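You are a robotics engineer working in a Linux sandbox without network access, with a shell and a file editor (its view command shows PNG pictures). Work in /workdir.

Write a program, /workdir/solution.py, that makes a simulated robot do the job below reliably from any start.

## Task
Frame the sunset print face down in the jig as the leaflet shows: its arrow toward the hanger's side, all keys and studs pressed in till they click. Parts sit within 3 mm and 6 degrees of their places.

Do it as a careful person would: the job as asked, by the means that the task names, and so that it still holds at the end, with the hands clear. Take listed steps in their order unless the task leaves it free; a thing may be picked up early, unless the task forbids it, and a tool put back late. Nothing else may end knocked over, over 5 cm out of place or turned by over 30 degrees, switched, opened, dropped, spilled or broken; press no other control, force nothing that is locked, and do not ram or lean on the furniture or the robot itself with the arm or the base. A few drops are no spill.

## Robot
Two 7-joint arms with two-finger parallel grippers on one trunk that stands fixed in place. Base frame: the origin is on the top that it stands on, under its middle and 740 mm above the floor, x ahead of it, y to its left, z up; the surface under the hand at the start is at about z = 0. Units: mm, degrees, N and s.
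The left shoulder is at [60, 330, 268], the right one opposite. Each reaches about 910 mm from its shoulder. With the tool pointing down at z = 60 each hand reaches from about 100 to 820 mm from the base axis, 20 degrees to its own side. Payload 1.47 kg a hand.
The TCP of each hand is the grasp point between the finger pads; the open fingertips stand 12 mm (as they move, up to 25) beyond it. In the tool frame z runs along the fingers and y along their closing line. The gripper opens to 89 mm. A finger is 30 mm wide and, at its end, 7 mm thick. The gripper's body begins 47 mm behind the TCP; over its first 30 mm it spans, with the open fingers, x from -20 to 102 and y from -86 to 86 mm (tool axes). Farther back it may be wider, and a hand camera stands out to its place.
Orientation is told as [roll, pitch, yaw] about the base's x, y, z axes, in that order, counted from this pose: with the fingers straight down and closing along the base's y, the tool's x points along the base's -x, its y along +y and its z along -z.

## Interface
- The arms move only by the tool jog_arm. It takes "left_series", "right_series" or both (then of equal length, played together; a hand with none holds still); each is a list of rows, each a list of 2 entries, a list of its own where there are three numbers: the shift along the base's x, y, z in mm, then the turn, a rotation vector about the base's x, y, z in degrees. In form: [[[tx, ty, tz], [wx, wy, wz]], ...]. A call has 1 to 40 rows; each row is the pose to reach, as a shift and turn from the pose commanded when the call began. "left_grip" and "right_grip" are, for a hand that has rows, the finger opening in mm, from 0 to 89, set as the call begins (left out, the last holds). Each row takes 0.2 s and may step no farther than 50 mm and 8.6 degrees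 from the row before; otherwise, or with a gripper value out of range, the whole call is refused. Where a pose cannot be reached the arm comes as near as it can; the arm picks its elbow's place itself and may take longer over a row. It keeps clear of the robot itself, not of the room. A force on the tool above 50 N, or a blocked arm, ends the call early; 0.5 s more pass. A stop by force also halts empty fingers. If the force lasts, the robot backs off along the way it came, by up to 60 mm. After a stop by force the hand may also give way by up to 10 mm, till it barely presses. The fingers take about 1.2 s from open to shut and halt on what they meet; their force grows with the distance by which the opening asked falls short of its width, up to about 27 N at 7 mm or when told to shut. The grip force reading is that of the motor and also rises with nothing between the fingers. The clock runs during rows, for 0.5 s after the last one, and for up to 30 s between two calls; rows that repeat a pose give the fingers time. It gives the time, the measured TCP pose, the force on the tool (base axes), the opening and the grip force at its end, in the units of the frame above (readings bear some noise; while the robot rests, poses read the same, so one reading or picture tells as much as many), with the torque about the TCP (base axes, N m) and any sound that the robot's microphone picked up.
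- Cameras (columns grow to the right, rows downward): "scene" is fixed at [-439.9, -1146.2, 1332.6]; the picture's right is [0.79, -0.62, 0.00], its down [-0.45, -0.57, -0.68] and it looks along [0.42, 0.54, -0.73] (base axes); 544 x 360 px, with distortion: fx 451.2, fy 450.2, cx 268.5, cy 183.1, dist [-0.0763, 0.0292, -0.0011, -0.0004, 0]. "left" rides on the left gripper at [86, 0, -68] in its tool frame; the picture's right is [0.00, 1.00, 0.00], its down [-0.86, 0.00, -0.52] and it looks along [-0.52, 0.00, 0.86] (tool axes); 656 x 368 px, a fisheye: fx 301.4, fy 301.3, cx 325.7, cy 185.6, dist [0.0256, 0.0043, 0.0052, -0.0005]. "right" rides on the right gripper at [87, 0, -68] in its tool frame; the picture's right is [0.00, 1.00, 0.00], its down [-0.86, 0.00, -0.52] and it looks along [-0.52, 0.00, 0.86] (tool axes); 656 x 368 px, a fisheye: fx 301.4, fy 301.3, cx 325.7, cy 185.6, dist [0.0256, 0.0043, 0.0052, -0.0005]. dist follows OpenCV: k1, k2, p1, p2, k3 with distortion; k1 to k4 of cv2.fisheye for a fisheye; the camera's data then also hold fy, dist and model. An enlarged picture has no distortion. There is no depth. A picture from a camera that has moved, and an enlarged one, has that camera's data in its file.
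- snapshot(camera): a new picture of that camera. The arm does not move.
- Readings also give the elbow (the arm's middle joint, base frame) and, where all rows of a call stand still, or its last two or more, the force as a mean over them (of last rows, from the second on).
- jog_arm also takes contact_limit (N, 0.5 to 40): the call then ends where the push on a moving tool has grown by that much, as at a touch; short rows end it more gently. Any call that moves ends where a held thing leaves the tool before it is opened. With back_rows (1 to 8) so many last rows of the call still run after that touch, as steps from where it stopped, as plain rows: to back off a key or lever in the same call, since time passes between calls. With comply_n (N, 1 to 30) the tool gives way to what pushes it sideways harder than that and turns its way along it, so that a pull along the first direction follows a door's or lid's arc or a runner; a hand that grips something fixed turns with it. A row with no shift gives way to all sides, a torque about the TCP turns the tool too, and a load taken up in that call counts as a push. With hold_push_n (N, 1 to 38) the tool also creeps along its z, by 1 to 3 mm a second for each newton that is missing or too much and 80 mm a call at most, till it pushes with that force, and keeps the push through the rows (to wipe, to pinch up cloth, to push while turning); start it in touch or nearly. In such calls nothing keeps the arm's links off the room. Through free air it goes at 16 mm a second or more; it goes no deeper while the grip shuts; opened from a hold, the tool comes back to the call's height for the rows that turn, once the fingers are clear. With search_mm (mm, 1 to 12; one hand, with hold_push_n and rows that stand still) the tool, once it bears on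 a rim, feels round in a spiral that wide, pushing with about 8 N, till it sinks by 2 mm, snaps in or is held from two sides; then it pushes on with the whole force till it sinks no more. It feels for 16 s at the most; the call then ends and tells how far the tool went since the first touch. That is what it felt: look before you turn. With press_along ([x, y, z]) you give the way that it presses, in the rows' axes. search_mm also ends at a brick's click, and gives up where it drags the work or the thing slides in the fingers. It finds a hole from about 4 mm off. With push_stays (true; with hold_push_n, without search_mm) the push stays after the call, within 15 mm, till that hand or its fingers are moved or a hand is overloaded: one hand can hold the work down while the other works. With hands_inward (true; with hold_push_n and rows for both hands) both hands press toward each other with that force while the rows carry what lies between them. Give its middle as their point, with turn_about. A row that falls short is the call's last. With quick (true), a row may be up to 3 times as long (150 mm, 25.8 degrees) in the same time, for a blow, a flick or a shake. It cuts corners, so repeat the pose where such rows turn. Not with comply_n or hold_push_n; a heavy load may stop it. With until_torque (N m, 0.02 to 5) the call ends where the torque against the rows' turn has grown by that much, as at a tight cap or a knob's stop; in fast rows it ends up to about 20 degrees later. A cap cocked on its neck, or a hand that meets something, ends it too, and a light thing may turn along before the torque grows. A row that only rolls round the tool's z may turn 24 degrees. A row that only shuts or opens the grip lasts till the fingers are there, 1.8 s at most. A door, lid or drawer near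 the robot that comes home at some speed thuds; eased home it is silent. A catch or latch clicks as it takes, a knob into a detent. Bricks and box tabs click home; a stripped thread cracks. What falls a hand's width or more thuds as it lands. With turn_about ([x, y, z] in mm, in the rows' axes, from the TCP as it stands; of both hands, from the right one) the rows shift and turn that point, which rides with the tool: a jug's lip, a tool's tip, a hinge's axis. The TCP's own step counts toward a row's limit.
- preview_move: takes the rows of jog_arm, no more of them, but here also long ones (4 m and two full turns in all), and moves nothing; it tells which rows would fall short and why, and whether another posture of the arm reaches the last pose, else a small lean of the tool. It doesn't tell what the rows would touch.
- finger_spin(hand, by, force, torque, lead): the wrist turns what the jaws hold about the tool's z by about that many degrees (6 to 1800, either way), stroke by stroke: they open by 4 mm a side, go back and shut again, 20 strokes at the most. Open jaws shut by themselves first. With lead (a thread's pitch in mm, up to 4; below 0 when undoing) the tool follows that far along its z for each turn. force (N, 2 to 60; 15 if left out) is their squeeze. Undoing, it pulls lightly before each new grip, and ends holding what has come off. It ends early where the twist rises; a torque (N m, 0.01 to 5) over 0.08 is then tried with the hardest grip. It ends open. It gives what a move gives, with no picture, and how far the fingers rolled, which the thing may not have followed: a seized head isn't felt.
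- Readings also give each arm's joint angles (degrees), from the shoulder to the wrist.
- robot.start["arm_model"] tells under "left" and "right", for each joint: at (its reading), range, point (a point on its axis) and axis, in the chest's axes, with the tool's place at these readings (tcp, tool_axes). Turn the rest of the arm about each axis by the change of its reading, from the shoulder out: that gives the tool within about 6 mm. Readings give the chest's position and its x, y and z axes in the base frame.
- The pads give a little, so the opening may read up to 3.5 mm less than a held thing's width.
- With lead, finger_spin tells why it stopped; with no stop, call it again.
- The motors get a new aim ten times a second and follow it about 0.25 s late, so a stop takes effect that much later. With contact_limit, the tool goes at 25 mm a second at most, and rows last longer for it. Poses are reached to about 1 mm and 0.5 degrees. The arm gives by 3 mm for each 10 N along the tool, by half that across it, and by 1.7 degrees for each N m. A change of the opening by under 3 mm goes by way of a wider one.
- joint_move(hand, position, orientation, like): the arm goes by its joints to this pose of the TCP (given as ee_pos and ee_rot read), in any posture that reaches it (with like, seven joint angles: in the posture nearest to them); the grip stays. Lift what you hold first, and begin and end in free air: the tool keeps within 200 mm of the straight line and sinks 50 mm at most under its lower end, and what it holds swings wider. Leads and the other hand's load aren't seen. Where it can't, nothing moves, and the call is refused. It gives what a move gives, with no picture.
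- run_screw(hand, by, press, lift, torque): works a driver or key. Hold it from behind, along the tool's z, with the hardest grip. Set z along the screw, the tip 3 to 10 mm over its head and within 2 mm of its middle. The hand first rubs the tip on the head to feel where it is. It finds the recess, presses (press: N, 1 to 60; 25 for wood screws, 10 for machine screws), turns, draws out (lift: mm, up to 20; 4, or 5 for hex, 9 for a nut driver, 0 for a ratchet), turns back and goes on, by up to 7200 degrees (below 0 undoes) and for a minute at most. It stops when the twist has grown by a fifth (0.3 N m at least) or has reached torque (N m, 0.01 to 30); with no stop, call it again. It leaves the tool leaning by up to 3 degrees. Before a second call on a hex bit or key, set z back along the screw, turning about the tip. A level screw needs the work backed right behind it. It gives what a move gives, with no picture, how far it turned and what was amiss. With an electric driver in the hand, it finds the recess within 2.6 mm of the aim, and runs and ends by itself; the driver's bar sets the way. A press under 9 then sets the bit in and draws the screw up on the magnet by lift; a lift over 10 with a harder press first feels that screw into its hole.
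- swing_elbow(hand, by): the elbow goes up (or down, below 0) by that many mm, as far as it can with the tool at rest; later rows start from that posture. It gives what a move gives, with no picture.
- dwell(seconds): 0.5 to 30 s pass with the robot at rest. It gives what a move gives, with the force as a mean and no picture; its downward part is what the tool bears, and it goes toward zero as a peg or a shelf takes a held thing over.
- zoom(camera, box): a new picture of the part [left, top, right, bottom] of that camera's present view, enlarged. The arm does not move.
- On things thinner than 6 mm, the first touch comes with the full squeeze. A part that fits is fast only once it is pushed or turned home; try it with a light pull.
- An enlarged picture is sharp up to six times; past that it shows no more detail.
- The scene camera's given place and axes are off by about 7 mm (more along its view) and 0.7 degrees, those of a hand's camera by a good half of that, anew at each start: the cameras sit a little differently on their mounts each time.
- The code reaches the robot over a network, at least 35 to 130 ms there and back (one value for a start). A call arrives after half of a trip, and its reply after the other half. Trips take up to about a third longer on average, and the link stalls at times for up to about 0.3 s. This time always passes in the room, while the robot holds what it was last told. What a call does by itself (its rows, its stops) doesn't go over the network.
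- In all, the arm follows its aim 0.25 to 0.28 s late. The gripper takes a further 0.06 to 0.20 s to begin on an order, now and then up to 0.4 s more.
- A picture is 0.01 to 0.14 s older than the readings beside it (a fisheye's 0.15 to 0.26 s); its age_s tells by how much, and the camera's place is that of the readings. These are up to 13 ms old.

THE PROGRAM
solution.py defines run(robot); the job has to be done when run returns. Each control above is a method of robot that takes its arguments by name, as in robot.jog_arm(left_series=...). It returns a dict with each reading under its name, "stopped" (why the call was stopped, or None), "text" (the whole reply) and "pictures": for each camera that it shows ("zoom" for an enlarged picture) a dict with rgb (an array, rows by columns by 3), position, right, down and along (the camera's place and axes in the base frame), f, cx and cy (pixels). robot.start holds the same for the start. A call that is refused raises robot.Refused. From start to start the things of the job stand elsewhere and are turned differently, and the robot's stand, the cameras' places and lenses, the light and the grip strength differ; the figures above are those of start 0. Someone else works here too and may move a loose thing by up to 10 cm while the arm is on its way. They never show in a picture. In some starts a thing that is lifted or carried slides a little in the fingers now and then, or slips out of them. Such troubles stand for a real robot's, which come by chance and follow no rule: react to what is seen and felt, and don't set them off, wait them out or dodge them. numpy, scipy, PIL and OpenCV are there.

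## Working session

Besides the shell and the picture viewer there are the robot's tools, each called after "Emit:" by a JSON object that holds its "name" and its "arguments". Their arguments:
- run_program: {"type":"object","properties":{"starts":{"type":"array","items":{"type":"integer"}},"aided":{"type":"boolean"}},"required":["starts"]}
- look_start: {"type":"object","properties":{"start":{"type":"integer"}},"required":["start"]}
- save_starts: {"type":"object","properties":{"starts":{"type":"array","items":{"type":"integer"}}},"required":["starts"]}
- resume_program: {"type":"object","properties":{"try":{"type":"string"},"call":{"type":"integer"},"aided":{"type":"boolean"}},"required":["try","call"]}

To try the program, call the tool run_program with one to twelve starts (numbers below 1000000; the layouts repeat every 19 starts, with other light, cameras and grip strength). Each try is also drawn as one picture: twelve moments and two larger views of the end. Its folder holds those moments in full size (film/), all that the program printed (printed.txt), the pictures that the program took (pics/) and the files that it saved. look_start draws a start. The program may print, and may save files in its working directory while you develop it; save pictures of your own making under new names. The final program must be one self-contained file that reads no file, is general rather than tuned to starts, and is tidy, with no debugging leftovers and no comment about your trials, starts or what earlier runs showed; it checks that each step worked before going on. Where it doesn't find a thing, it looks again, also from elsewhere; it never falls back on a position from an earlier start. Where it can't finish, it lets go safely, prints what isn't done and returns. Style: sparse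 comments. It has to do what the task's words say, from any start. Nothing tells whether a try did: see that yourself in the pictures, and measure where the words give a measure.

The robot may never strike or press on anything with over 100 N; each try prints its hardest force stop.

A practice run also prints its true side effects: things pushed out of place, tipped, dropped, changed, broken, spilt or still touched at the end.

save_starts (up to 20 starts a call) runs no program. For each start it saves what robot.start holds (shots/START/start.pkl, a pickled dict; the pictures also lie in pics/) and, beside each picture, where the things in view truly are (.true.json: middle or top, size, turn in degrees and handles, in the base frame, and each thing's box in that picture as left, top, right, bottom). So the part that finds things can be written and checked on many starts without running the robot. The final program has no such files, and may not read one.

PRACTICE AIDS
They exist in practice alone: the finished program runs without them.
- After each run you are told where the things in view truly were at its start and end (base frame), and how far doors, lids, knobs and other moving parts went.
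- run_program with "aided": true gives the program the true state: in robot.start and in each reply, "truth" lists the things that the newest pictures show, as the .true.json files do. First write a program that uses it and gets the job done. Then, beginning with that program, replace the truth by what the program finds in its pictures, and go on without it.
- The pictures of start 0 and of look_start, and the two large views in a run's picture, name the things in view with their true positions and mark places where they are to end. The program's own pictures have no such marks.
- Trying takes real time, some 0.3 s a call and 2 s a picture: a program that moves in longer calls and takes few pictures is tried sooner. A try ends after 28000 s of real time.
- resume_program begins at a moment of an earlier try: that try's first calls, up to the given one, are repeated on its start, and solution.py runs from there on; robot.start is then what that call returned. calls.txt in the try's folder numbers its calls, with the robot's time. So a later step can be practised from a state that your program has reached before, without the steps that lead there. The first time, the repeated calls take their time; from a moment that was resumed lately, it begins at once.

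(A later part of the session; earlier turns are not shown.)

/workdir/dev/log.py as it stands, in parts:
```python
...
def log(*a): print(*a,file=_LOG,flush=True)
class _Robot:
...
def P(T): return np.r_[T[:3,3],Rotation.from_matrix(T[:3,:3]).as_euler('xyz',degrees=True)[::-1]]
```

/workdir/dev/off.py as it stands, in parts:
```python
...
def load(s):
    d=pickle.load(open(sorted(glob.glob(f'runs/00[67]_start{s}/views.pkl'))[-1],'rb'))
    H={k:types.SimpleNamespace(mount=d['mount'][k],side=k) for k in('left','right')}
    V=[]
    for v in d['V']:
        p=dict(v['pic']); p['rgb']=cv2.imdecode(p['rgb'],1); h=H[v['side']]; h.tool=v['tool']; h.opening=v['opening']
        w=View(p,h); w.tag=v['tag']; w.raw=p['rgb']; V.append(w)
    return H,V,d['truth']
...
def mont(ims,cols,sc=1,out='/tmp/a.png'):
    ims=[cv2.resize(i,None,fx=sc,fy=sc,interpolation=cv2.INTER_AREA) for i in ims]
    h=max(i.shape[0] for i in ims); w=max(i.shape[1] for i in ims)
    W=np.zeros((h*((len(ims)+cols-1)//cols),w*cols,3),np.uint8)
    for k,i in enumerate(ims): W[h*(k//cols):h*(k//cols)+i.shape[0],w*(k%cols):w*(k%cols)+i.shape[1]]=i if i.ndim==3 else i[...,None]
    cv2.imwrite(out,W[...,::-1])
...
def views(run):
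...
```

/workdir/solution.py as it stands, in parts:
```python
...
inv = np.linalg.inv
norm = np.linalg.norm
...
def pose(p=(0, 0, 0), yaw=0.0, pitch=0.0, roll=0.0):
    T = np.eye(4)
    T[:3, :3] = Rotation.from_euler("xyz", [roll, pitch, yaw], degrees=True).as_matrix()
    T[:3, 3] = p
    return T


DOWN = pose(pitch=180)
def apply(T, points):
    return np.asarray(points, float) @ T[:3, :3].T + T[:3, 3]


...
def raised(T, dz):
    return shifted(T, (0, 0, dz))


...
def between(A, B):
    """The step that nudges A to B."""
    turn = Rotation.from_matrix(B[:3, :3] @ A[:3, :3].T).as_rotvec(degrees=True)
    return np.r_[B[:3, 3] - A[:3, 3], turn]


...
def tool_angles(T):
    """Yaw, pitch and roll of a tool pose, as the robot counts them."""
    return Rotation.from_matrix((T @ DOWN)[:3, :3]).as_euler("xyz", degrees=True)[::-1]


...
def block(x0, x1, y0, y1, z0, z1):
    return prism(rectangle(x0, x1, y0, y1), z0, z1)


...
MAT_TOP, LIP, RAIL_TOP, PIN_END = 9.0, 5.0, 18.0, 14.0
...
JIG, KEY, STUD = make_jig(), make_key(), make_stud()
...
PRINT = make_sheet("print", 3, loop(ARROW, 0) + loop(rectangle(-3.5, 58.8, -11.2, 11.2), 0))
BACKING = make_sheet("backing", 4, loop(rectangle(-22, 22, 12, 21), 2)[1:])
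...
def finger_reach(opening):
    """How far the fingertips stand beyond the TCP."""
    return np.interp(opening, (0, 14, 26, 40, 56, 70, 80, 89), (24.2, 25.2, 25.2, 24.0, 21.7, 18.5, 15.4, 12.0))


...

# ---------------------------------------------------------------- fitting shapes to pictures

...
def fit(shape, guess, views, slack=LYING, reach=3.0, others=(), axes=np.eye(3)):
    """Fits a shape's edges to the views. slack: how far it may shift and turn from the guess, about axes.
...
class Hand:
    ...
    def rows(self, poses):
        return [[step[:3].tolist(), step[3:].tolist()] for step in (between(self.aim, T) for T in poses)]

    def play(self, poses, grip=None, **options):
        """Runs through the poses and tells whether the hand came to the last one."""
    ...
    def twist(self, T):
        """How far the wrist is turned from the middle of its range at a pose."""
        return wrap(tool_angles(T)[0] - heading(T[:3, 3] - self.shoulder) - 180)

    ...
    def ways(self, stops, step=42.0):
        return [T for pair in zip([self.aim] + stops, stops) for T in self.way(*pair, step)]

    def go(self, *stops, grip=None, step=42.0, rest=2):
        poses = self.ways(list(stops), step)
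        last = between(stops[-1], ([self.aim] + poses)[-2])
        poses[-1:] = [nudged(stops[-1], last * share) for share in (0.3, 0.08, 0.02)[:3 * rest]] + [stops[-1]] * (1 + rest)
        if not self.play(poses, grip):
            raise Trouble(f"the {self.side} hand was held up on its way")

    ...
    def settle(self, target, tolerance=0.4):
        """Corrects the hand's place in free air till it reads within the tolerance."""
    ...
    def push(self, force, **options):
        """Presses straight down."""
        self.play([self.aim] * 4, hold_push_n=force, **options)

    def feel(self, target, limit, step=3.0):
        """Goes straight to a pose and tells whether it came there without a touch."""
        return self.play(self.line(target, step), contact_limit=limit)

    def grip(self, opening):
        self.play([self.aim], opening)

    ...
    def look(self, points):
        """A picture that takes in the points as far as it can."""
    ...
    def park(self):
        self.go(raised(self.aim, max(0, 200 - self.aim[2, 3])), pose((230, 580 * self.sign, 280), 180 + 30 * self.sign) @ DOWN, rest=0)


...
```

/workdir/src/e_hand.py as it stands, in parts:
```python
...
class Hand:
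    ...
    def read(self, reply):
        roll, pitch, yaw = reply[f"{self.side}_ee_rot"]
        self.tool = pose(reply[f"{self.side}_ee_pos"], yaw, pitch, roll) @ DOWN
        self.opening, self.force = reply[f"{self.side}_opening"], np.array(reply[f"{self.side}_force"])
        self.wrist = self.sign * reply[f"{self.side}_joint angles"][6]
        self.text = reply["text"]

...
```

```bash
cd /workdir && cat dev/exp1.py
```

```text
def box_of(shape,T,m=8):
    c=shape.corners; return apply(T,block(c[:,0].min()-m,c[:,0].max()+m,c[:,1].min()-m,c[:,1].max()+m,c[:,2].min(),c[:,2].max()))
def run(robot):
    robot=_Robot(robot); tr=robot.start['truth']
    L,R=Hand(robot,'left'),Hand(robot,'right')
    get=lambda n:[t for t in tr if t['name']==n]
    t=get('framing jig')[0]; J=pose((*t['centre'][:2],21),t['yaw'])
    for h in (L,R): h.go(pose((420,330*h.sign,340),180)@DOWN,rest=0)
    L.park()
    def calib(h):
        V=[]
        for y in (150,-150):
            h.go(pose(J[:3,3]+(-40,y*h.sign,210),180)@DOWN); V.append(h.look(box_of(JIG,J)))
        for tw in(-80,80):
            c=min(apply(J,prism(rectangle(-92,92,-45,45),45)),key=lambda c:norm(c-h.shoulder-(200,0,0))); h.go(pose(c,heading(c-h.shoulder)+180+tw*1.1)@DOWN); V.append(h.look(box_of(JIG,J)))
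        m0=h.mount; h.mount,T,q=calibrate(h,J,V); log('calib',h.side,between(np.eye(4),inv(m0)@h.mount),P(h.mount),P(T),q)
        h.go(pose(J[:3,3]+(0,0,70),180)@DOWN,grip=22); h.play([h.aim]*2); h.look(apply(h.tool,block(-20,20,-23,23,-15,28)))
        return T
    def grasp(h,shape,T,G,width,target):
        def both(G): return max(abs(h.twist(T@G)),abs(h.twist(target@G)))
        G=min((G,G@pose(yaw=180)),key=both)@pose((0,0,-finger_reach(width)))
        h.go(raised(h.aim,max(0,110-h.aim[2,3])),raised(T@G,110-(T@G)[2,3]),raised(T@G,45),grip=width+16)
        T2,q=fit(shape,T,[h.look(box_of(shape,T))]); log('FIT',shape.name,P(T2),between(T,T2),q)
        if shape is STUD: T2[:3,:3]=T[:3,:3]
        T=T2
        h.go(raised(T@G,12),rest=0); h.feel(T@G,5); h.settle(T@G,0.6)
        h.grip(0); h.play([h.aim]*2)
        held=inv(h.tool)@T
        T2,q=fit(shape,T,[h.look(box_of(shape,T))]); log('GRIPPED',h.opening,between(T,T2),q,P(inv(h.tool)@T2))
        held=inv(h.tool)@T2
        h.go(raised(h.aim,60),step=20,rest=0)
        return held,G
    def carry(h,shape,held,G,target,up,others):
        B=target@G
        h.go(raised(B,105-B[2,3]),raised(B,up))
        v=h.look(box_of(shape,raised(target,up/2),30))
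        T,q=fit(shape,h.tool@held,[v],(5,1,5,.5,8,.5),2,axes=h.tool[:3,:3]); log('INHAND',fit(shape,h.tool@held,[v],(.01,)*6,.5)[1],P(inv(h.tool)@T),between(held,inv(h.tool)@T),q)
        return v
    def check(h,shape,target,others):
        h.go(raised(h.aim,45),step=20)
        T,q=fit(shape,target,[h.look(box_of(shape,target,15))],others=others); log('PLACED',shape.name,between(np.eye(4),inv(target)@T),q)
        log('  truth',[(t['name'],t['centre'],t['yaw'],t['tilt'],t['foot_top_z']) for t in robot.truth if norm(np.array(t['centre'])-target[:3,3])<15])
        return T
    J=calib(R); placed=[]; h=R
    for shape,name,slots in((LONG_RAIL,'long mitred rail',[pose(yaw=a)@pose((0,-41.8,9)) for a in(0,180)]),(SHORT_RAIL,'short mitred rail',[pose(yaw=a)@pose((0,-91.8,9)) for a in(90,270)])):
        for t,slot in zip(get(name),slots):
            T=pose(t['centre'],t['yaw']); h.go(raised(h.aim,max(0,110-h.aim[2,3])),h.viewpoint(T[:3,3],230,0),grip=89); v=h.look(box_of(shape,T))
            c=[fit(shape,T@pose(yaw=a)@pose((0,-2.5,0)),[v]) for a in(0,180)]; log('flip',[x[1] for x in c]); T=max(c,key=lambda x:x[1])[0]
            target=J@slot
            held,G=grasp(h,shape,T,pose((0,0,-0.5))@DOWN,26,target)
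            v=carry(h,shape,held,G,target,26,placed)
            J2,q=fit(JIG,J,[v],others=placed+[(shape,h.tool@held)]); log('JIG',between(J,J2),q); J=J2; target=J@slot
            B=target@inv(held); off=target[:3,1]*(1.5 if shape is LONG_RAIL else -3)
            h.feel(shifted(raised(B,9),off),5)
            if shape is SHORT_RAIL: off=0*off; h.feel(raised(B,9),5,1)
            h.settle(shifted(raised(B,9),off)); h.feel(shifted(raised(B,0.5),off),5,1.5); log('err',between(B,h.tool)); h.feel(raised(B,.5),4,1); log('err',between(B,h.tool))
            h.grip(34); placed.append((shape,check(h,shape,target,placed)))
    for k,t in enumerate(get('butterfly key')):
        sx,sy=((1,1),(-1,1),(1,-1),(-1,-1))[k]
        slot=pose((89*sx,39*sy,13.5),-45*sx*sy)
        T=pose((*t['centre'][:2],t['foot_top_z'][0]+6.5),t['yaw']+45); target=J@slot
        held,G=grasp(h,KEY,T,pose((0,0,0),90)@DOWN,22,target)
        v=carry(h,KEY,held,G,target,22,placed)
        for s,T in placed:
            if s.gap(apply(inv(T),target[None,:3,3]))[0]<8:
                T2,q=fit(s,T,[v],(20,20,.3,.1,.1,.3),others=[o for o in placed if o[1] is not T]+[(KEY,h.tool@held)]); log('RAIL',s.name,between(T,T2),q)
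        B=target@inv(held)
        h.settle(raised(B,12.5),.35); ok=h.feel(raised(B,5.5),6,1); log('inserted',ok,between(B,h.tool))
        if between(B,h.tool)[2]>8.5: h.push(8,search_mm=3)
        h.grip(32); check(h,KEY,raised(target,1),placed)
        h.grip(0); B=raised(target@G,6.5); h.settle(raised(B,10),.5); h.feel(raised(B,-3),2,.5); log('touch',between(B,h.tool))
        for n in (5,8,12,20,30):
            if 'heard' in h.text: break
            h.feel(raised(B,-12),n,1)
        log('pressed',between(B,h.tool)); check(h,KEY,target,placed)
    R.park(); h=L; J0=J; J=calib(L); h.go(raised(h.aim,40)); z=LIP
    for shape,name,th in((PANE,'narrow pane',2),(MOUNT,'window mount',3),(PRINT,'sunset print',3),(BACKING,'frame backing',4)):
        t=get(name)[0]; T=pose((*t['centre'][:2],17+th),-90); z+=th; target=J@pose((0,0,z))
        held,G=grasp(h,shape,T,pose((0,0,-th-3))@DOWN,56,target)
        up=18-z+th+3
        v=carry(h,shape,held,G,target,up+12,placed)
        B=target@inv(held); h.settle(raised(B,up+1.5),.3); h.grip(66); check(h,shape,target,placed)
        h.grip(0); B=raised(target@pose(yaw=tool_angles(inv(target)@B)[0])@DOWN,24.2); h.settle(raised(B,8),.5); h.feel(raised(B,-3),2,.5); log('touch',between(B,h.tool)); h.go(raised(h.aim,50))
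    L.park(); h=R; J=J0; R.go(pose((350,-100,200),180)@DOWN)
    for k,t in enumerate(get('press stud')):
        sx,sy=((1,1),(-1,1),(1,-1),(-1,-1))[k]
        slot=pose((45*sx,34.8*sy,21.5)); target=J@slot
        T=pose((*t['centre'][:2],t['foot_top_z'][0]+14),-90)
        held,G=grasp(h,STUD,T,pose((0,0,-3),90)@DOWN,22,target)
        v=carry(h,STUD,held,G,target,22,placed)
        B=target@inv(held)
        h.settle(raised(B,12.5),.35); ok=h.feel(raised(B,0),6,1); log('inserted',ok,between(B,h.tool))
        if between(B,h.tool)[2]>7: h.push(8,search_mm=3)
        h.grip(32); check(h,STUD,raised(target,3),placed)
        h.grip(0); B=raised(target@G,9.5); h.settle(raised(B,10),.5); h.feel(raised(B,-3),2,.5); log('touch',between(B,h.tool))
        for n in (5,8,12,20,30):
            if 'heard' in h.text: break
            h.feel(raised(B,-12),n,1)
        log('pressed',between(B,h.tool)); check(h,STUD,target,placed)
    R.park()
```

View /workdir/start0/pics/000_scene.png

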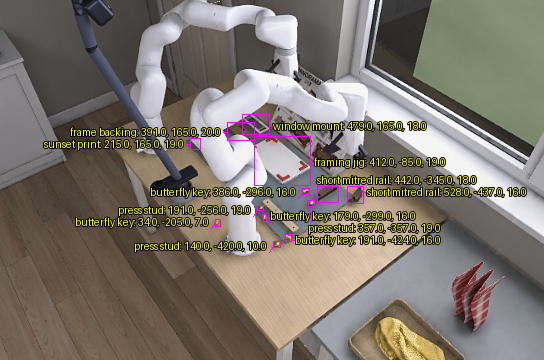

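View /workdir/start0/pics/000_left.png

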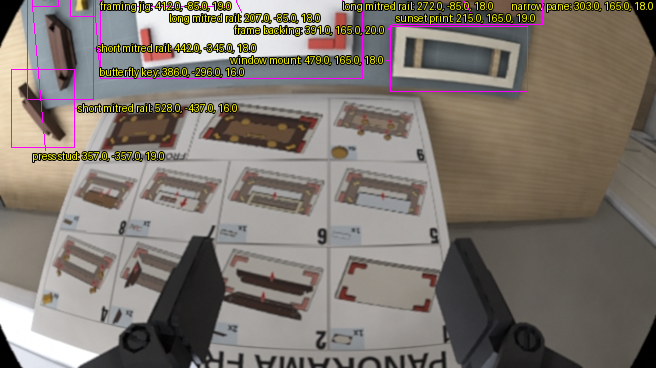

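```bash
cd /workdir && ls runs | tail -20; ls runs/013*; tail -5 runs/013_start54/log.txt | cut -c1-400; tail -3 runs/013_start54/calls.txt | cut -c1-200; tail -8 runs/013_start54/printed.txt | cut -c1-300
```

```text
007_start2
007_start3
007_start4
007_start5
007_start6
007_start9
008_start16
008_start7
009_start1
009_start7
010_start16
010_start7
011_start16
012_start26
012_start35
012_start54
012_start7
013_start54
013_start73
013_start92
runs/013_start54:
calls.txt
film
film.png
log.txt
pics
printed.txt
solution.py
views.pk

runs/013_start73:
calls.txt
film
film.png
log.txt
pics
printed.txt
solution.py
views.pk

runs/013_start92:
calls.txt
film
film.png
log.txt
pics
printed.txt
solution.py
views.pk
   #303 t462 l n7 d[ 0.  0. 50.]  -> [411.9,115.3,102.4] [0.0,-0.1,90.3] F[0.0,-0.2,-0.4] M[-0.01,0.04,0.02] o0.2 g16.9 
   #304 t466 l n15 d[-197.4  249.9  -21.5] {'left_grip': 72.0} -> [214.9,364.5,80.6] [-0.1,-0.2,90.2] F[0.8,0.6,0.1] M[0.02,-0.01,-0.03] o71.6 g0.2 
   #305 zoom v58 
FIT print [214.99 364.5   20.01 -89.88   0.01   0.  ] [-0.01 -0.5   0.01  0.01 -0.    0.12] 0.8313253
   #306 t467 l n1 d[ -0.   -0.5 -33. ]  -> [216.0,364.8,70.9] [0.0,-0.1,90.2] F[0.5,-0.5,0.1] M[0.0,-0.01,-0.01] o71.6 g0.1 left hand out of reach,approached as far as the arm can: row 1 (row 1: joint 2,4 at its end (1 is at the shoulder); short by 23.0 mm and 0.0 degrees)
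304 465.5 s jog_arm
305 465.7 s zoom
306 466.6 s jog_arm
    held,G=grasp(h,shape,T,pose((0,0,-th-3))@DOWN,56,target)
           ~~~~~^^^^^^^^^^^^^^^^^^^^^^^^^^^^^^^^^^^^^^^^^^^^
  File "solution.py", line 801, in grasp
    h.go(raised(T@G,12),rest=0); h.feel(T@G,5); h.settle(T@G,0.6)
    ~~~~^^^^^^^^^^^^^^^^^^^^^^^
  File "solution.py", line 702, in go
    raise Trouble(f"the {self.side} hand was held up on its way")
<run_path>.Trouble: the left hand was held up on its way
```

```bash
cd /workdir && grep -E "^calib" runs/013_start54/log.txt; cat dev/exp2.py | head -30; grep -h -i "preview" runs/*/log.txt | cut -c1-260 | sort | uniq -c | sort -rn | head -8; python3 -c "
import pickle
d=pickle.load(open('shots/16/start.pkl','rb'))
import pprint
pprint.pprint(d['arm_model']['left'],width=200,compact=True)"
```

```text
calib right [ 1.09 -4.73  0.04 -0.04 -0.06 -0.28] [ 91.62   1.2  -66.41  89.88  -0.19 -31.22] [411.88 115.1   21.   -90.03  -0.     0.  ] 0.9499596448748991
calib left [ 3.5   1.01  3.24  0.09  0.53 -0.07] [ 84.34   3.   -66.4   89.68   0.44 -31.09] [412.36 115.13  21.02 -89.93  -0.     0.  ] 0.8170103092783505
def run(robot):
    L,R=Hand(robot,'left'),Hand(robot,'right')
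    for h in (L,R): h.go(pose((420,330*h.sign,340),180)@DOWN,rest=0)
    L.park(); h=R
    T=pose((370,114,80),-89.73)@DOWN
    q0=[None]
    rd=h.read
    def read(r): rd(r); h.q=np.array(r['right_joint angles'])
    h.read=read
    def show(tag):
        if q0[0] is None: q0[0]=h.q; log(h.q)
        log(tag,'aim',between(T,h.aim).round(1),'tool',between(T,h.tool).round(1),'q',(h.q-q0[0]).round(1))
    h.go(T); show('go')
    for i in range(8):
        h.play([shifted(h.aim,0.6*between(h.tool,T)[:3])]); show('A')
    for i in range(8):
        h.play([shifted(h.aim,0.6*between(h.tool,T)[:3])]*4); show('B')
    for i in range(8):
        h.play([shifted(h.aim,(0.2,0,0))]); show('C')
    for i in range(6):
        h.play([nudged(h.aim,np.array((0,0,0,0,0,.1)))]); show('D')
    for i in range(4):
        h.play([raised(T,10),raised(T,10),raised(T,5),T]); show('E')
    for i in range(4):
        h.play([raised(T,10)]+[raised(T,z) for z in range(10,-1,-1)]); show('F')
    for i in range(3):
        h.play([T]*3); show('G')
{'at': [75.06, -33.25, -56.44, 125.73, -28.12, 75.96, -149.1],
 'axis': [[0.0, 0.0, -1.0], [0.9662, 0.2578, 0.0], [0.1414, -0.5298, -0.8363], [0.3544, 0.8159, -0.4569], [-0.8329, 0.4975, 0.2424], [0.5129, 0.8585, 0.0003], [-0.0003, -0.0001, 1.0]],
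 'point': [[60.0, 330.0, 0.0], [60.0, 330.0, 0.0], [18.6, 485.2, 245.1], [67.1, 473.1, 261.0], [385.3, 325.5, 244.3], [385.3, 325.5, 244.3], [450.6, 286.5, 147.3]],
 'range': [[-175.0, 175.0], [-116.0, 118.0], [-175.0, 175.0], [-3.0, 181.0], [-175.0, 175.0], [-95.0, 178.0], [-175.0, 175.0]],
 'slides': [False, False, False, False, False, False, False],
 'tcp': [450.6, 286.6, -2.5],
 'tool_axes': [[-1.0, -0.0007, -0.0003], [-0.0007, 1.0, 0.0001], [0.0003, 0.0001, -1.0]]}
```

```bash
cd /workdir && cat > dev/exp3.py <<'EOF'
def box_of(shape,T,m=8):
    c=shape.corners; return apply(T,block(c[:,0].min()-m,c[:,0].max()+m,c[:,1].min()-m,c[:,1].max()+m,c[:,2].min(),c[:,2].max()))
def run(robot):
    raw=robot
    robot=_Robot(robot); tr=robot.start['truth']
    pic=dict(right=[0,1,0],down=[1,0,0],along=[0,0,-1],position=[0,0,0])
    robot.start=dict(robot.start); robot.start['pictures']={s:robot.snapshot(camera=s)['pictures'][s] for s in('left','right')}
    L,R=Hand(robot,'left'),Hand(robot,'right')
    R.mount=pose((91.62,1.2,-66.41),89.88,-0.19,-31.22); L.mount=pose((84.34,3,-66.4),89.68,.44,-31.09)
    J0=pose((411.88,115.1,21),-90.03); J=pose((412.36,115.13,21),-89.93)
    h=L; h.go(raised(h.aim,40),pose((400,200,110),180)@DOWN)
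    res=[]
    for r in (90,120,150,180,210):
      for hd in (0,-60,60):
        for tw in (0,-90,90,-150,150):
          for ti in (0,-25,25):
            p=h.shoulder+(r*np.cos(np.radians(hd)),r*np.sin(np.radians(hd)),5)
            T=pose(p,hd+180+tw,ti)@DOWN@pose((0,0,-25))
            poses=h.ways([raised(T,80),T])
            if len(poses)>40: poses=poses[::-2][::-1]
            try: t=raw.preview_move(left_series=h.rows(poses))
            except raw.Refused as e: t=dict(text='REFUSED '+str(e))
            if not res: log(t)
            res.append(1)
            log('REACH',r,hd,tw,ti,len(poses),t['text'].replace('\n',' | ')[:700])
    def grasp(h,shape,T,G,width,target):
        G=G@pose((0,0,-finger_reach(width)))
        h.go(raised(h.aim,max(0,110-h.aim[2,3])),raised(T@G,110-(T@G)[2,3]),raised(T@G,45),grip=width+16)
        T2,q=fit(shape,T,[h.look(box_of(shape,T))]); log('FIT',shape.name,P(T2),between(T,T2),q)
        if shape is STUD: T2[:3,:3]=T[:3,:3]
        T=T2
        h.go(raised(T@G,12),rest=0); h.feel(T@G,5); h.settle(T@G,0.6)
        h.grip(0); h.play([h.aim]*2)
        held=inv(h.tool)@T
        T2,q=fit(shape,T,[h.look(box_of(shape,T))]); log('GRIPPED',h.opening,between(T,T2),q,P(inv(h.tool)@T2))
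        h.go(raised(h.aim,60),step=20,rest=0)
        return held,G
    def carry(h,shape,held,G,target,up,others):
        B=target@G
        h.go(raised(B,105-B[2,3]),raised(B,up))
        v=h.look(box_of(shape,raised(target,up/2),30))
        T,q=fit(shape,h.tool@held,[v],(5,1,5,.5,8,.5),2,axes=h.tool[:3,:3]); log('INHAND',fit(shape,h.tool@held,[v],(.01,)*6,.5)[1],P(inv(h.tool)@T),between(held,inv(h.tool)@T),q)
        return v
    def check(h,shape,target,others):
        h.go(raised(h.aim,45),step=20)
        T,q=fit(shape,target,[h.look(box_of(shape,target,15))],others=others); log('PLACED',shape.name,between(np.eye(4),inv(target)@T),q)
        log('  truth',[(t['name'],t['centre'],t['yaw'],t['tilt'],t['foot_top_z']) for t in robot.truth if norm(np.array(t['centre'])-target[:3,3])<15])
        return T
    placed=[]; z=LIP+5
    for shape,c,th,ti in((PRINT,(215,365),3,20),(BACKING,(391,365),4,0)):
        T=pose((*c,17+th),-90); z+=th; target=J@pose((0,0,z))
        opts=[pose((x,0,-th-3),a,t)@DOWN for t in(0,15,-15,25,-25) for x in(0,20,-20) for a in(0,180)]
        def ok(G):
            G=G@pose((0,0,-finger_reach(56)))
            if max(abs(h.twist(T@G)),abs(h.twist(target@G)))>160: return False
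            t=robot.preview_move(left_series=h.rows(h.ways([raised(T@G,60),T@G])))['text']
            return 'short' not in t
        G=next(G for G in opts if ok(G)); log('G',P(G))
        held,G=grasp(h,shape,T,G,56,target)
        up=18-z+th+3+15*abs(G[0,2])
        v=carry(h,shape,held,G,target,up+12,placed)
        B=target@inv(held); h.settle(raised(B,up+1.5),.3); h.grip(66); check(h,shape,target,placed)
        h.grip(0); B=raised(target@pose(yaw=tool_angles(inv(target)@B)[0])@DOWN,24.2); h.settle(raised(B,8),.5); h.feel(raised(B,-3),2,.5); log('touch',between(B,h.tool)); h.go(raised(h.aim,50))
    L.park(); h=R; J=J0; R.go(pose((350,-100,200),180)@DOWN); robot.snapshot(camera='right'); tr=robot.truth
    get=lambda n:[t for t in tr if t['name']==n]
    log(get('press stud'))
    for k,t in enumerate(get('press stud')):
        sx,sy=((1,1),(-1,1),(1,-1),(-1,-1))[k]
        slot=pose((45*sx,34.8*sy,21.5)); target=J@slot
        T=pose((*t['centre'][:2],t['foot_top_z'][0]+14),-90)
        G=min((pose((0,0,-2.5),a)@DOWN for a in(90,270)),key=lambda G:abs(h.twist(T@G)))
        held,G=grasp(h,STUD,T,G,22,target)
        v=carry(h,STUD,held,G,target,22,placed)
        B=target@inv(held)
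        h.settle(raised(B,12.5),.35); ok=h.feel(raised(B,0),6,1); log('inserted',ok,between(B,h.tool))
        if between(B,h.tool)[2]>7: h.push(8,search_mm=3)
        h.grip(32); check(h,STUD,raised(target,3),placed)
        h.grip(0); B=raised(target@G,9); h.settle(raised(B,10),.5); h.feel(raised(B,-3),2,.5); log('touch',between(B,h.tool))
        for n in (5,8,12,20,30):
            if 'heard' in h.text: break
            h.feel(raised(B,-12),n,1)
        log('pressed',between(B,h.tool)); check(h,STUD,target,placed)
    R.park()
EOF
cat src/[a-e]*.py dev/log.py dev/exp3.py > solution.py
```

```text
(no output)
```

Emit:
{"name": "resume_program", "arguments": {"try": "013_start54", "call": 303, "aided": true}}

```text
start 54: the program crashed; ended at 736 s after 395 calls; force stops 0; side effects: none; picture: runs/014_start54/film.png
truly, at the start (base frame, mm): framing jig middle [412.0, 115.0, 19.0], turned -90.0 degrees; long mitred rail middle [272.0, 115.0, 18.0], turned -90.0 degrees; short mitred rail middle [442.0, -75.0, 18.0], turned 0.0 degrees; long mitred rail middle [207.0, 115.0, 18.0], turned -90.0 degrees; short mitred rail middle [361.0, -203.0, 18.0], turned 56.0 degrees; narrow pane middle [303.0, 365.0, 18.0], turned -90.0 degrees; window mount middle [479.0, 365.0, 18.0], turned -90.0 degrees; sunset print middle [215.0, 365.0, 19.0], turned -90.0 degrees; frame backing middle [391.0, 365.0, 20.0], turned -90.0 degrees; butterfly key middle [178.0, -44.0, 16.0], turned -118.0 degrees; butterfly key middle [277.0, -141.0, 16.0], turned -81.0 degrees; butterfly key middle [159.0, 19.0, 7.0], turned -72.0 degrees; butterfly key middle [278.0, -63.0, 16.0], turned 108.0 degrees; press stud middle [277.0, -23.0, 19.0], turned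 5.0 degrees; press stud middle [504.0, -210.0, 19.0], turned -75.0 degrees; press stud middle [228.0, -291.0, 10.0], turned 113.0 degrees
truly, at the end (base frame, mm): framing jig middle [412.0, 115.0, 19.0], turned -90.0 degrees; long mitred rail middle [373.0, 116.0, 30.0], turned -90.0 degrees; short mitred rail middle [412.0, 26.0, 30.0], turned 0.0 degrees; long mitred rail middle [452.0, 115.0, 30.0], turned 90.0 degrees; short mitred rail middle [413.0, 205.0, 30.0], turned 180.0 degrees; narrow pane middle [412.0, 115.0, 27.0], turned -90.0 degrees; window mount middle [412.0, 116.0, 30.0], turned -90.0 degrees; sunset print middle [412.0, 116.0, 33.0], turned -90.0 degrees; frame backing middle [412.0, 115.0, 37.0], turned -90.0 degrees; butterfly key middle [451.0, 26.0, 35.0], turned 180.0 degrees; butterfly key middle [451.0, 204.0, 35.0], turned -91.0 degrees; butterfly key middle [374.0, 27.0, 35.0], turned -90.0 degrees; butterfly key middle [374.0, 205.0, 35.0], turned 180.0 degrees; press stud middle [447.0, 70.0, 39.0], turned 5.0 degrees; press stud middle [447.0, 160.0, 39.0], turned -76.0 degrees; press stud middle [378.0, 71.0, 39.0], turned 115.0 degrees
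Traceback (most recent call last):
  File "solution.py", line 857, in run
    log('pressed',between(B,h.tool)); check(h,STUD,target,placed)
                                      ~~~~~^^^^^^^^^^^^^^^^^^^^^^
  File "solution.py", line 820, in check
    h.go(raised(h.aim,45),step=20)
    ~~~~^^^^^^^^^^^^^^^^^^^^^^^^^^
  File "solution.py", line 702, in go
    raise Trouble(f"the {self.side} hand was held up on its way")
<run_path>.Trouble: the right hand was held up on its way
```

```bash
cd /workdir; f=runs/014_start54/log.txt; grep -v "^   #" $f | head -1 | cut -c1-600; grep REACH $f | cut -d' ' -f7- | sed 's/[0-9.]\+/N/g' | cut -c1-330 | sort | uniq -c | sort -rn | head -8; grep -v REACH $f | grep -v "^   #" | tail -n +2 | cut -c1-220
```

```text
{'stopped': None, 'text': 'left hand would fall short: row 7, 8, 9 (row 7: joint 2, 4 at its end (1 is at the shoulder); short by 43.0 mm and 5.0 degrees; no clear posture reaches the last pose from here)', 'left hand would fall short': 'row 7, 8, 9 (row 7: joint 2, 4 at its end (1 is at the shoulder); short by 43.0 mm and 5.0 degrees; no clear posture reaches the last pose from here)', 'truth': [{'name': 'framing jig', 'centre': [412.0, 115.0, 19.0], 'size': [250.0, 150.0, 19.0], 'yaw': -90.0, 'tilt': 0, 'foot_top_z': [9.0, 28.0]}, {'name': 'long mitred rail', 'centre': [373.0, 115.0, 30.0], 
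     92 every row is in reach
     12 left hand would fall short: row N, N (row N: joint N, N at its end (N is at the shoulder); short by N mm and N degrees; another posture of the arm reaches the last pose)
      5 left hand would fall short: row N, N, N, N, N, N, N (row N: joint N, N at its end (N is at the shoulder); short by N mm and N degrees; no clear posture reaches the last pose from here)
      4 left hand would fall short: row N, N, N, N, N, N, N, N, N, N (row N: joint N, N at its end (N is at the shoulder); short by N mm and N degrees; no clear posture reaches the last pose from here)
      4 left hand would fall short: row N, N, N, N, N, N (row N: joint N, N at its end (N is at the shoulder); short by N mm and N degrees; no clear posture reaches the last pose from here; it does with the tool turned by [N, N, N] degrees about the base axes)
      4 left hand would fall short: row N, N, N, N, N (row N: joint N, N at its end (N is at the shoulder); short by N mm and N degrees; no clear posture reaches the last pose from here)
      3 left hand would fall short: row N, N, N, N, N, N, N, N, N, N, N, N, N (row N: joint N, N at its end (N is at the shoulder); short by N mm and N degrees; no clear posture reaches the last pose from here)
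      3 left hand would fall short: row N, N, N, N, N, N, N, N (row N: joint N, N at its end (N is at the shoulder); short by N mm and N degrees; no clear posture reaches the last pose from here)
G [  0.   0.  -6.  -0. -15. 180.]
FIT print [214.97 364.71  20.01 -89.93   0.01  -0.  ] [-0.03 -0.29  0.01  0.01  0.    0.07] 0.85281384
GRIPPED 56.3 [-0.27  0.11  0.01  0.01  0.    0.06] 0.69967 [  1.4   -0.05  15.48   0.1  -15.12 179.87]
INHAND 0.6188791 [  1.58  -0.07  15.16   0.08 -15.37 179.45] [ 0.08  0.25 -0.37 -0.39 -0.26 -0.19] 0.7751196
PLACED print [ 0.04 -0.25  0.   -0.    0.   -0.05] 0.8398268
  truth [('narrow pane', [412.0, 115.0, 27.0], -90.0, 0, [26.0, 28.0]), ('window mount', [412.0, 116.0, 30.0], -90.0, 0, [28.0, 31.0]), ('sunset print', [412.0, 116.0, 33.0], -90.0, 0, [31.0, 34.0])]
touch [-0.06 -0.23  0.1   0.2   0.    0.2 ]
G [  0.   0.  -7. 180.   0. 180.]
FIT backing [391.07 365.53  21.   -89.86   0.    -0.  ] [0.07 0.53 0.   0.   0.   0.14] 0.8876405
GRIPPED 56.4 [-0.08 -0.32  0.02  0.    0.    0.02] 0.87974685 [  -0.81   -0.07   14.68 -179.86    0.09 -179.8 ]
INHAND 0.721519 [  -0.86   -0.03   14.46 -179.87    0.    179.98] [-0.37 -0.05 -0.24  0.22  0.09 -0.03] 0.89171976
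PLACED backing [1.01 0.47 0.   0.   0.   0.98] 0.5332055
  truth [('narrow pane', [412.0, 115.0, 27.0], -90.0, 0, [26.0, 28.0]), ('window mount', [412.0, 116.0, 30.0], -90.0, 0, [28.0, 31.0]), ('sunset print', [412.0, 116.0, 33.0], -90.0, 0, [31.0, 34.0]), ('frame backing', [4
touch [ 0.44 -0.13  2.8  -0.1   0.2   0.07]
[{'name': 'press stud', 'centre': [277.0, -23.0, 19.0], 'size': [22.0, 22.0, 20.0], 'yaw': 5.0, 'tilt': 0, 'foot_top_z': [9.0, 30.0]}, {'name': 'press stud', 'centre': [504.0, -210.0, 19.0], 'size': [22.0, 22.0, 20.0], '
FIT stud [276.72 -22.95  23.   -85.46  -0.    -0.  ] [-0.28  0.05 -0.   -0.    0.    4.54] 1.0
GRIPPED 21.4 [-0.28 -0.39  0.   -0.    0.   -0.18] 1.0 [  0.09   0.    22.8   90.38  -0.1  179.9 ]
INHAND 0.65217394 [  0.35  -0.04  22.52  90.2   -0.08 179.23] [-0.03  0.35 -0.28 -0.01 -0.67  0.  ] 1.0
inserted True [ 0.26  0.37  1.4  -0.    0.1  -0.17]
PLACED stud [ 0.21  1.3  -0.    0.    0.   -4.62] 1.0
  truth [('press stud', [447.0, 70.0, 40.0], 5.0, 0, [30.0, 51.0])]
touch [-0.26  0.22  0.9  -0.1   0.1   0.03]
pressed [-0.56  0.32 -0.2  -0.1   0.    0.03]
PLACED stud [ 0.25  0.02  0.   -0.   -0.   -0.88] 1.0
  truth [('press stud', [447.0, 70.0, 39.0], 5.0, 0, [29.0, 50.0])]
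FIT stud [ 503.37 -209.9    23.    -91.15    0.     -0.  ] [-0.63  0.1   0.    0.    0.   -1.15] 1.0
GRIPPED 21.6 [ 0.33  0.16  0.    0.    0.   -0.3 ] 1.0 [  0.26   0.04  22.3   90.3    0.   179.9 ]
INHAND 0.3920751 [  0.35  -0.01  22.66  90.     0.01 179.01] [ 0.42 -0.21  0.36 -0.01 -0.89 -0.  ] 0.9782609
inserted True [-0.34  0.22  1.7  -0.   -0.1  -0.17]
PLACED stud [-0.21  1.36 -0.    0.   -0.    6.31] 1.0
  truth [('press stud', [447.0, 160.0, 40.0], -76.0, 0, [30.0, 51.0])]
touch [ 0.3   0.22 -0.1  -0.   -0.2  -0.17]
pressed [ 0.3   0.22 -0.1  -0.   -0.2  -0.17]
PLACED stud [ 0.16 -0.24  0.   -0.   -0.   -0.69] 1.0
  truth [('press stud', [447.0, 160.0, 39.0], -76.0, 0, [29.0, 50.0])]
FIT stud [ 227.51 -291.02   14.    -91.48    0.     -0.  ] [-0.49 -0.02 -0.    0.    0.   -1.48] 1.0
GRIPPED 21.6 [-0.52 -0.05  0.   -0.    0.   -0.31] 0.9583333 [  -1.18    0.03   23.4    90.31   -0.1  -179.7 ]
INHAND 0.50932103 [ -0.64  -0.01  25.96  90.    -0.09 179.45] [ 0.02  0.01  2.56 -0.01 -0.85 -0.  ] 1.0
inserted False [-0.14  0.07  3.3  -0.   -0.1  -0.07]
PLACED stud [-0.24  1.32 -0.    0.   -0.   -5.29] 1.0
  truth [('press stud', [377.0, 70.0, 39.0], 115.0, 0, [29.0, 50.0])]
touch [ 0.54  0.18 -0.3  -0.1   0.2  -0.07]
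pressed [ 0.84  0.58 -0.6  -0.1  -0.1  -0.07]
```

```bash
cd /workdir && f=runs/014_start54/log.txt; tail -22 $f | cut -c1-260
```

```text
   #154 t704 r n1 d[-0.1 -0.4 -0.1]  -> [376.7,70.7,78.5] [0.2,-0.2,179.9] F[0.7,-0.6,0.1] M[-0.01,-0.03,-0.02] o21.1 g22.9 
   #155 t705 r n1 d[ 0.4 -0.2 -0. ]  -> [378.1,70.4,78.6] [0.2,-0.2,179.9] F[0.0,-0.5,-0.6] M[-0.03,0.02,-0.04] o21.1 g23.0 
   #156 t708 r n13 d[  0.    0.  -12.5] {'contact_limit': 6} -> [377.7,70.2,69.2] [0.1,-0.2,179.9] F[-0.1,0.1,0.5] M[0.09,0.01,-0.03] o21.1 g23.0 heard: snap | stopped in row 13 (right hand): touch
inserted False [-0.14  0.07  3.3  -0.   -0.1  -0.07]
   #157 t709 r n1 d[0. 0. 0.] {'right_grip': 32.0} -> [377.7,70.2,69.1] [0.1,-0.2,179.9] F[0.1,0.0,0.2] M[0.04,0.01,-0.02] o32.1 g0.1 
   #158 t712 r n8 d[ 0.  0. 45.]  -> [377.4,71.0,114.7] [0.1,-0.2,179.9] F[-0.1,0.6,0.3] M[0.01,-0.02,0.0] o32.1 g0.1 
   #159 zoom v21 
PLACED stud [-0.24  1.32 -0.    0.   -0.   -5.29] 1.0
  truth [('press stud', [377.0, 70.0, 39.0], 115.0, 0, [29.0, 50.0])]
   #160 t713 r n1 d[0. 0. 0.] {'right_grip': 0.0} -> [377.4,71.0,114.7] [0.1,-0.2,179.9] F[0.5,-0.1,-0.5] M[0.0,0.02,0.0] o0.0 g18.5 
   #161 t715 r n7 d[ -0.8  -0.  -30. ]  -> [376.1,69.4,83.7] [0.1,-0.3,179.9] F[-0.6,0.4,1.0] M[-0.06,0.02,-0.03] o0.0 g18.9 
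   #162 t716 r n1 d[0.3 0.3 0.2]  -> [376.2,69.6,84.0] [0.1,-0.2,179.9] F[-0.2,0.5,-0.8] M[-0.01,-0.02,0.01] o0.0 g18.0 
   #163 t717 r n1 d[0.3 0.2 0.1]  -> [376.9,70.1,84.7] [0.1,-0.2,179.9] F[0.3,0.4,0.4] M[0.0,-0.01,0.03] o0.0 g18.6 
   #164 t722 r n27 d[  0.   0. -13.] {'contact_limit': 2} -> [377.6,70.3,73.9] [0.1,-0.2,179.9] F[-0.1,-0.6,1.0] M[-0.01,-0.02,-0.01] o0.0 g17.7 stopped in row 24 (right hand): touch
touch [ 0.54  0.18 -0.3  -0.1   0.2  -0.07]
   #165 t724 r n12 d[  0.    0.  -11.7] {'contact_limit': 5} -> [377.5,70.4,73.9] [0.1,-0.2,179.9] F[0.1,-0.4,0.7] M[0.01,0.03,-0.01] o0.0 g18.2 stopped in row 4 (right hand): touch
   #166 t726 r n12 d[  0.    0.  -11.7] {'contact_limit': 8} -> [377.7,70.5,73.9] [0.1,-0.2,179.9] F[0.1,-0.4,1.0] M[-0.02,0.03,-0.01] o0.0 g18.3 stopped in row 5 (right hand): touch
   #167 t728 r n12 d[  0.    0.  -11.7] {'contact_limit': 12} -> [377.8,70.6,73.9] [0.1,-0.2,179.9] F[0.0,-0.3,0.6] M[-0.05,-0.01,-0.02] o0.0 g17.4 stopped in row 8 (right hand): touch
   #168 t731 r n12 d[  0.    0.  -11.7] {'contact_limit': 20} -> [377.9,70.7,73.9] [0.0,-0.1,179.9] F[-0.8,-0.8,1.4] M[0.01,-0.01,0.05] o0.0 g17.0 stopped in row 12 (right hand): touch
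   #169 t734 r n12 d[  0.    0.  -11.7] {'contact_limit': 30} -> [377.9,70.7,73.6] [0.1,0.1,179.9] F[-1.8,-10.0,21.6] M[-0.26,0.07,0.09] o0.0 g17.1 
pressed [ 0.84  0.58 -0.6  -0.1  -0.1  -0.07]
   #170 t736 r n8 d[ 0.  0. 45.]  -> [377.6,70.2,106.2] [0.0,-0.1,179.9] F[0.3,0.3,0.2] M[0.0,-0.02,-0.01] o0.0 g18.5 
```

```bash
cd /workdir && f=runs/014_start54/log.txt; grep -A40 "^GRIPPED 56.4" $f | grep -v "^\[{" | head -24 | cut -c1-360; python3 - <<'EOF'
import re,collections
R=collections.defaultdict(dict)
for l in open('/workdir/runs/014_start54/log.txt'):
    if l.startswith('REACH'):
        a=l.split(); r,hd,tw,ti=map(int,a[1:5])
        c='o' if 'every row' in l else 'P' if 'another posture' in l else 'x'
        R[(r,ti)][(hd,tw)]=c
for k in sorted(R): print(k,' | '.join(''.join(R[k][(hd,tw)] for tw in(-150,-90,0,90,150)) for hd in(-60,0,60)))
EOF
grep REACH $f | grep -v "every row" | grep -v "at its end" | cut -c1-300 | head -5
```

```text
GRIPPED 56.4 [-0.08 -0.32  0.02  0.    0.    0.02] 0.87974685 [  -0.81   -0.07   14.68 -179.86    0.09 -179.8 ]
   #53 t561 l n4 d[ 0.  0. 60.]  -> [391.9,366.7,95.2] [-0.2,0.1,-89.7] F[0.1,-1.1,0.0] M[-0.03,0.01,0.03] o56.4 g22.7 
   #54 t564 l n12 d[  21.3 -250.4  -23. ]  -> [413.1,115.2,73.0] [-0.2,-0.1,-89.6] F[0.0,0.2,-0.5] M[0.0,-0.01,0.0] o56.4 g22.7 
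   #55 zoom v6 
INHAND 0.721519 [  -0.86   -0.03   14.46 -179.87    0.    179.98] [-0.37 -0.05 -0.24  0.22  0.09 -0.03] 0.89171976
   #56 t565 l n3 d[  0.    0.5 -10.5]  -> [413.3,115.8,61.7] [-0.2,-0.1,-89.7] F[0.0,0.7,0.1] M[-0.01,0.01,0.0] o56.4 g22.9 
   #57 t566 l n1 d[-0.3 -0.1  0.2]  -> [413.4,115.8,62.0] [-0.2,-0.1,-89.6] F[-0.6,-0.1,-0.3] M[-0.01,0.0,-0.01] o56.4 g22.4 
   #58 t567 l n1 d[-0.4 -0.1  0.1]  -> [412.3,115.5,61.9] [-0.2,-0.1,-89.7] F[0.1,0.4,-1.6] M[-0.02,-0.02,-0.01] o56.4 g22.0 
   #59 t568 l n1 d[0. 0. 0.] {'left_grip': 66.0} -> [412.3,115.5,61.9] [-0.2,-0.1,-89.7] F[-0.4,-0.9,-0.7] M[0.02,0.03,0.0] o66.3 g0.0 
   #60 t570 l n8 d[ 0.  0. 45.]  -> [412.1,115.4,107.9] [-0.2,-0.1,-89.6] F[0.6,-0.2,0.6] M[-0.02,-0.04,0.01] o66.3 g0.0 
   #61 zoom v7 
PLACED backing [1.01 0.47 0.   0.   0.   0.98] 0.5332055
  truth [('narrow pane', [412.0, 115.0, 27.0], -90.0, 0, [26.0, 28.0]), ('window mount', [412.0, 116.0, 30.0], -90.0, 0, [28.0, 31.0]), ('sunset print', [412.0, 116.0, 33.0], -90.0, 0, [31.0, 34.0]), ('frame backing', [412.0, 114.0, 39.0], -89.0, 2, [34.0, 44.0])]
   #62 t572 l n1 d[0. 0. 0.] {'left_grip': 0.0} -> [412.1,115.5,107.8] [-0.2,-0.1,-89.6] F[-0.3,0.1,0.5] M[0.0,-0.01,0.0] o0.1 g15.9 
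   #63 t575 l n8 d[ -0.   -0.5 -37. ]  -> [412.5,115.6,71.0] [-0.2,-0.1,-89.6] F[-0.1,-0.2,-0.1] M[0.02,0.0,0.01] o0.1 g16.2 
   #64 t576 l n1 d[-0.  -0.2 -0.3]  -> [412.2,115.0,70.3] [-0.2,-0.1,-89.7] F[-0.7,-0.3,0.3] M[-0.02,-0.02,0.01] o0.1 g15.9 
   #65 t579 l n23 d[  0.   0. -11.] {'contact_limit': 2} -> [412.8,115.0,65.0] [-0.2,-0.1,-89.7] F[0.1,0.1,1.2] M[0.01,0.02,0.01] o0.1 g16.5 stopped in row 13 (left hand): touch
touch [ 0.44 -0.13  2.8  -0.1   0.2   0.07]
   #66 t581 l n7 d[ 0.  0. 50.]  -> [411.8,115.1,114.4] [-0.2,-0.1,-89.7] F[-0.2,-1.2,-0.3] M[0.02,0.0,0.0] o0.1 g16.6 
   #67 t585 l n16 d[-182.4  464.9  165. ]  -> [228.2,580.3,278.5] [0.2,0.1,-150.0] F[-0.4,0.0,0.5] M[0.02,-0.01,0.01] o0.1 g16.2 
   #68 t589 r n17 d[119.  479.9 -79.7]  -> [350.3,-99.4,200.7] [0.1,0.1,-179.8] F[0.2,0.8,0.3] M[0.01,-0.01,-0.02] o0.1 g18.0 
   #69 snapshot v8 
   #70 t592 r n11 d[ -73.    77.  -109.3] {'right_grip': 38.0} -> [276.8,-23.2,90.2] [0.1,0.1,-179.8] F[0.6,0.2,-0.2] M[0.02,-0.01,0.0] o38.1 g0.2 
   #71 zoom v8 
(90, -25) xxoxx | xxPxx | xxoxx
(90, 0) xxxxx | xxxxx | xxxxx
(90, 25) xxxxx | xxxxx | xxxxx
(120, -25) xPoxx | xxoxx | xxoPx
(120, 0) xxPxx | xxxxx | xxxxx
(120, 25) PxxPo | xxxxx | xPxxP
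(150, -25) xooox | xooox | xooox
(150, 0) PPPPx | PPPPx | xPPPP
(150, 25) Poxoo | ooxoo | oPxoo
(180, -25) xooox | xooox | xooox
(180, 0) PooPP | ooooP | ooooo
(180, 25) ooxoo | ooxoo | ooxoo
(210, -25) xoooP | PoooP | xoooP
(210, 0) Poooo | ooooo | ooooo
(210, 25) ooxoo | ooxoo | ooxoo
REACH 90 0 0 -25 9 left hand would fall short: row 7, 8, 9 (row 7: the arm would meet the robot's body; short by 8.0 mm and 1.0 degrees; another posture of the arm reaches the last pose)
REACH 90 0 -90 -25 15 left hand would fall short: row 13, 14, 15 (row 13: the arm would meet the robot's body; short by 22.0 mm and 5.0 degrees; no clear posture reaches the last pose from here)
REACH 90 0 90 -25 22 left hand would fall short: row 18, 19, 20, 21, 22 (row 18: the arm would meet the robot's body; short by 5.0 mm and 2.0 degrees; no clear posture reaches the last pose from here)
REACH 90 0 90 25 18 left hand would fall short: row 15, 16, 17, 18 (row 15: the arm would meet the robot's body; short by 17.0 mm and 7.0 degrees; no clear posture reaches the last pose from here)
REACH 90 0 -150 25 24 left hand would fall short: row 21, 22, 23, 24 (row 21: the arm would meet the robot's body; short by 8.0 mm and 3.0 degrees; no clear posture reaches the last pose from here)
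```

```bash
cd /workdir && export OMP_NUM_THREADS=1 && python3 - <<'EOF'
exec(open('dev/off.py').read())
V=views('014_start54')
mont([V[i].raw for i in (2,3,6,7,8,10,11,12)],4,0.5)
print(V[2].raw.shape)
EOF
```

```text
(656, 656, 3)
```

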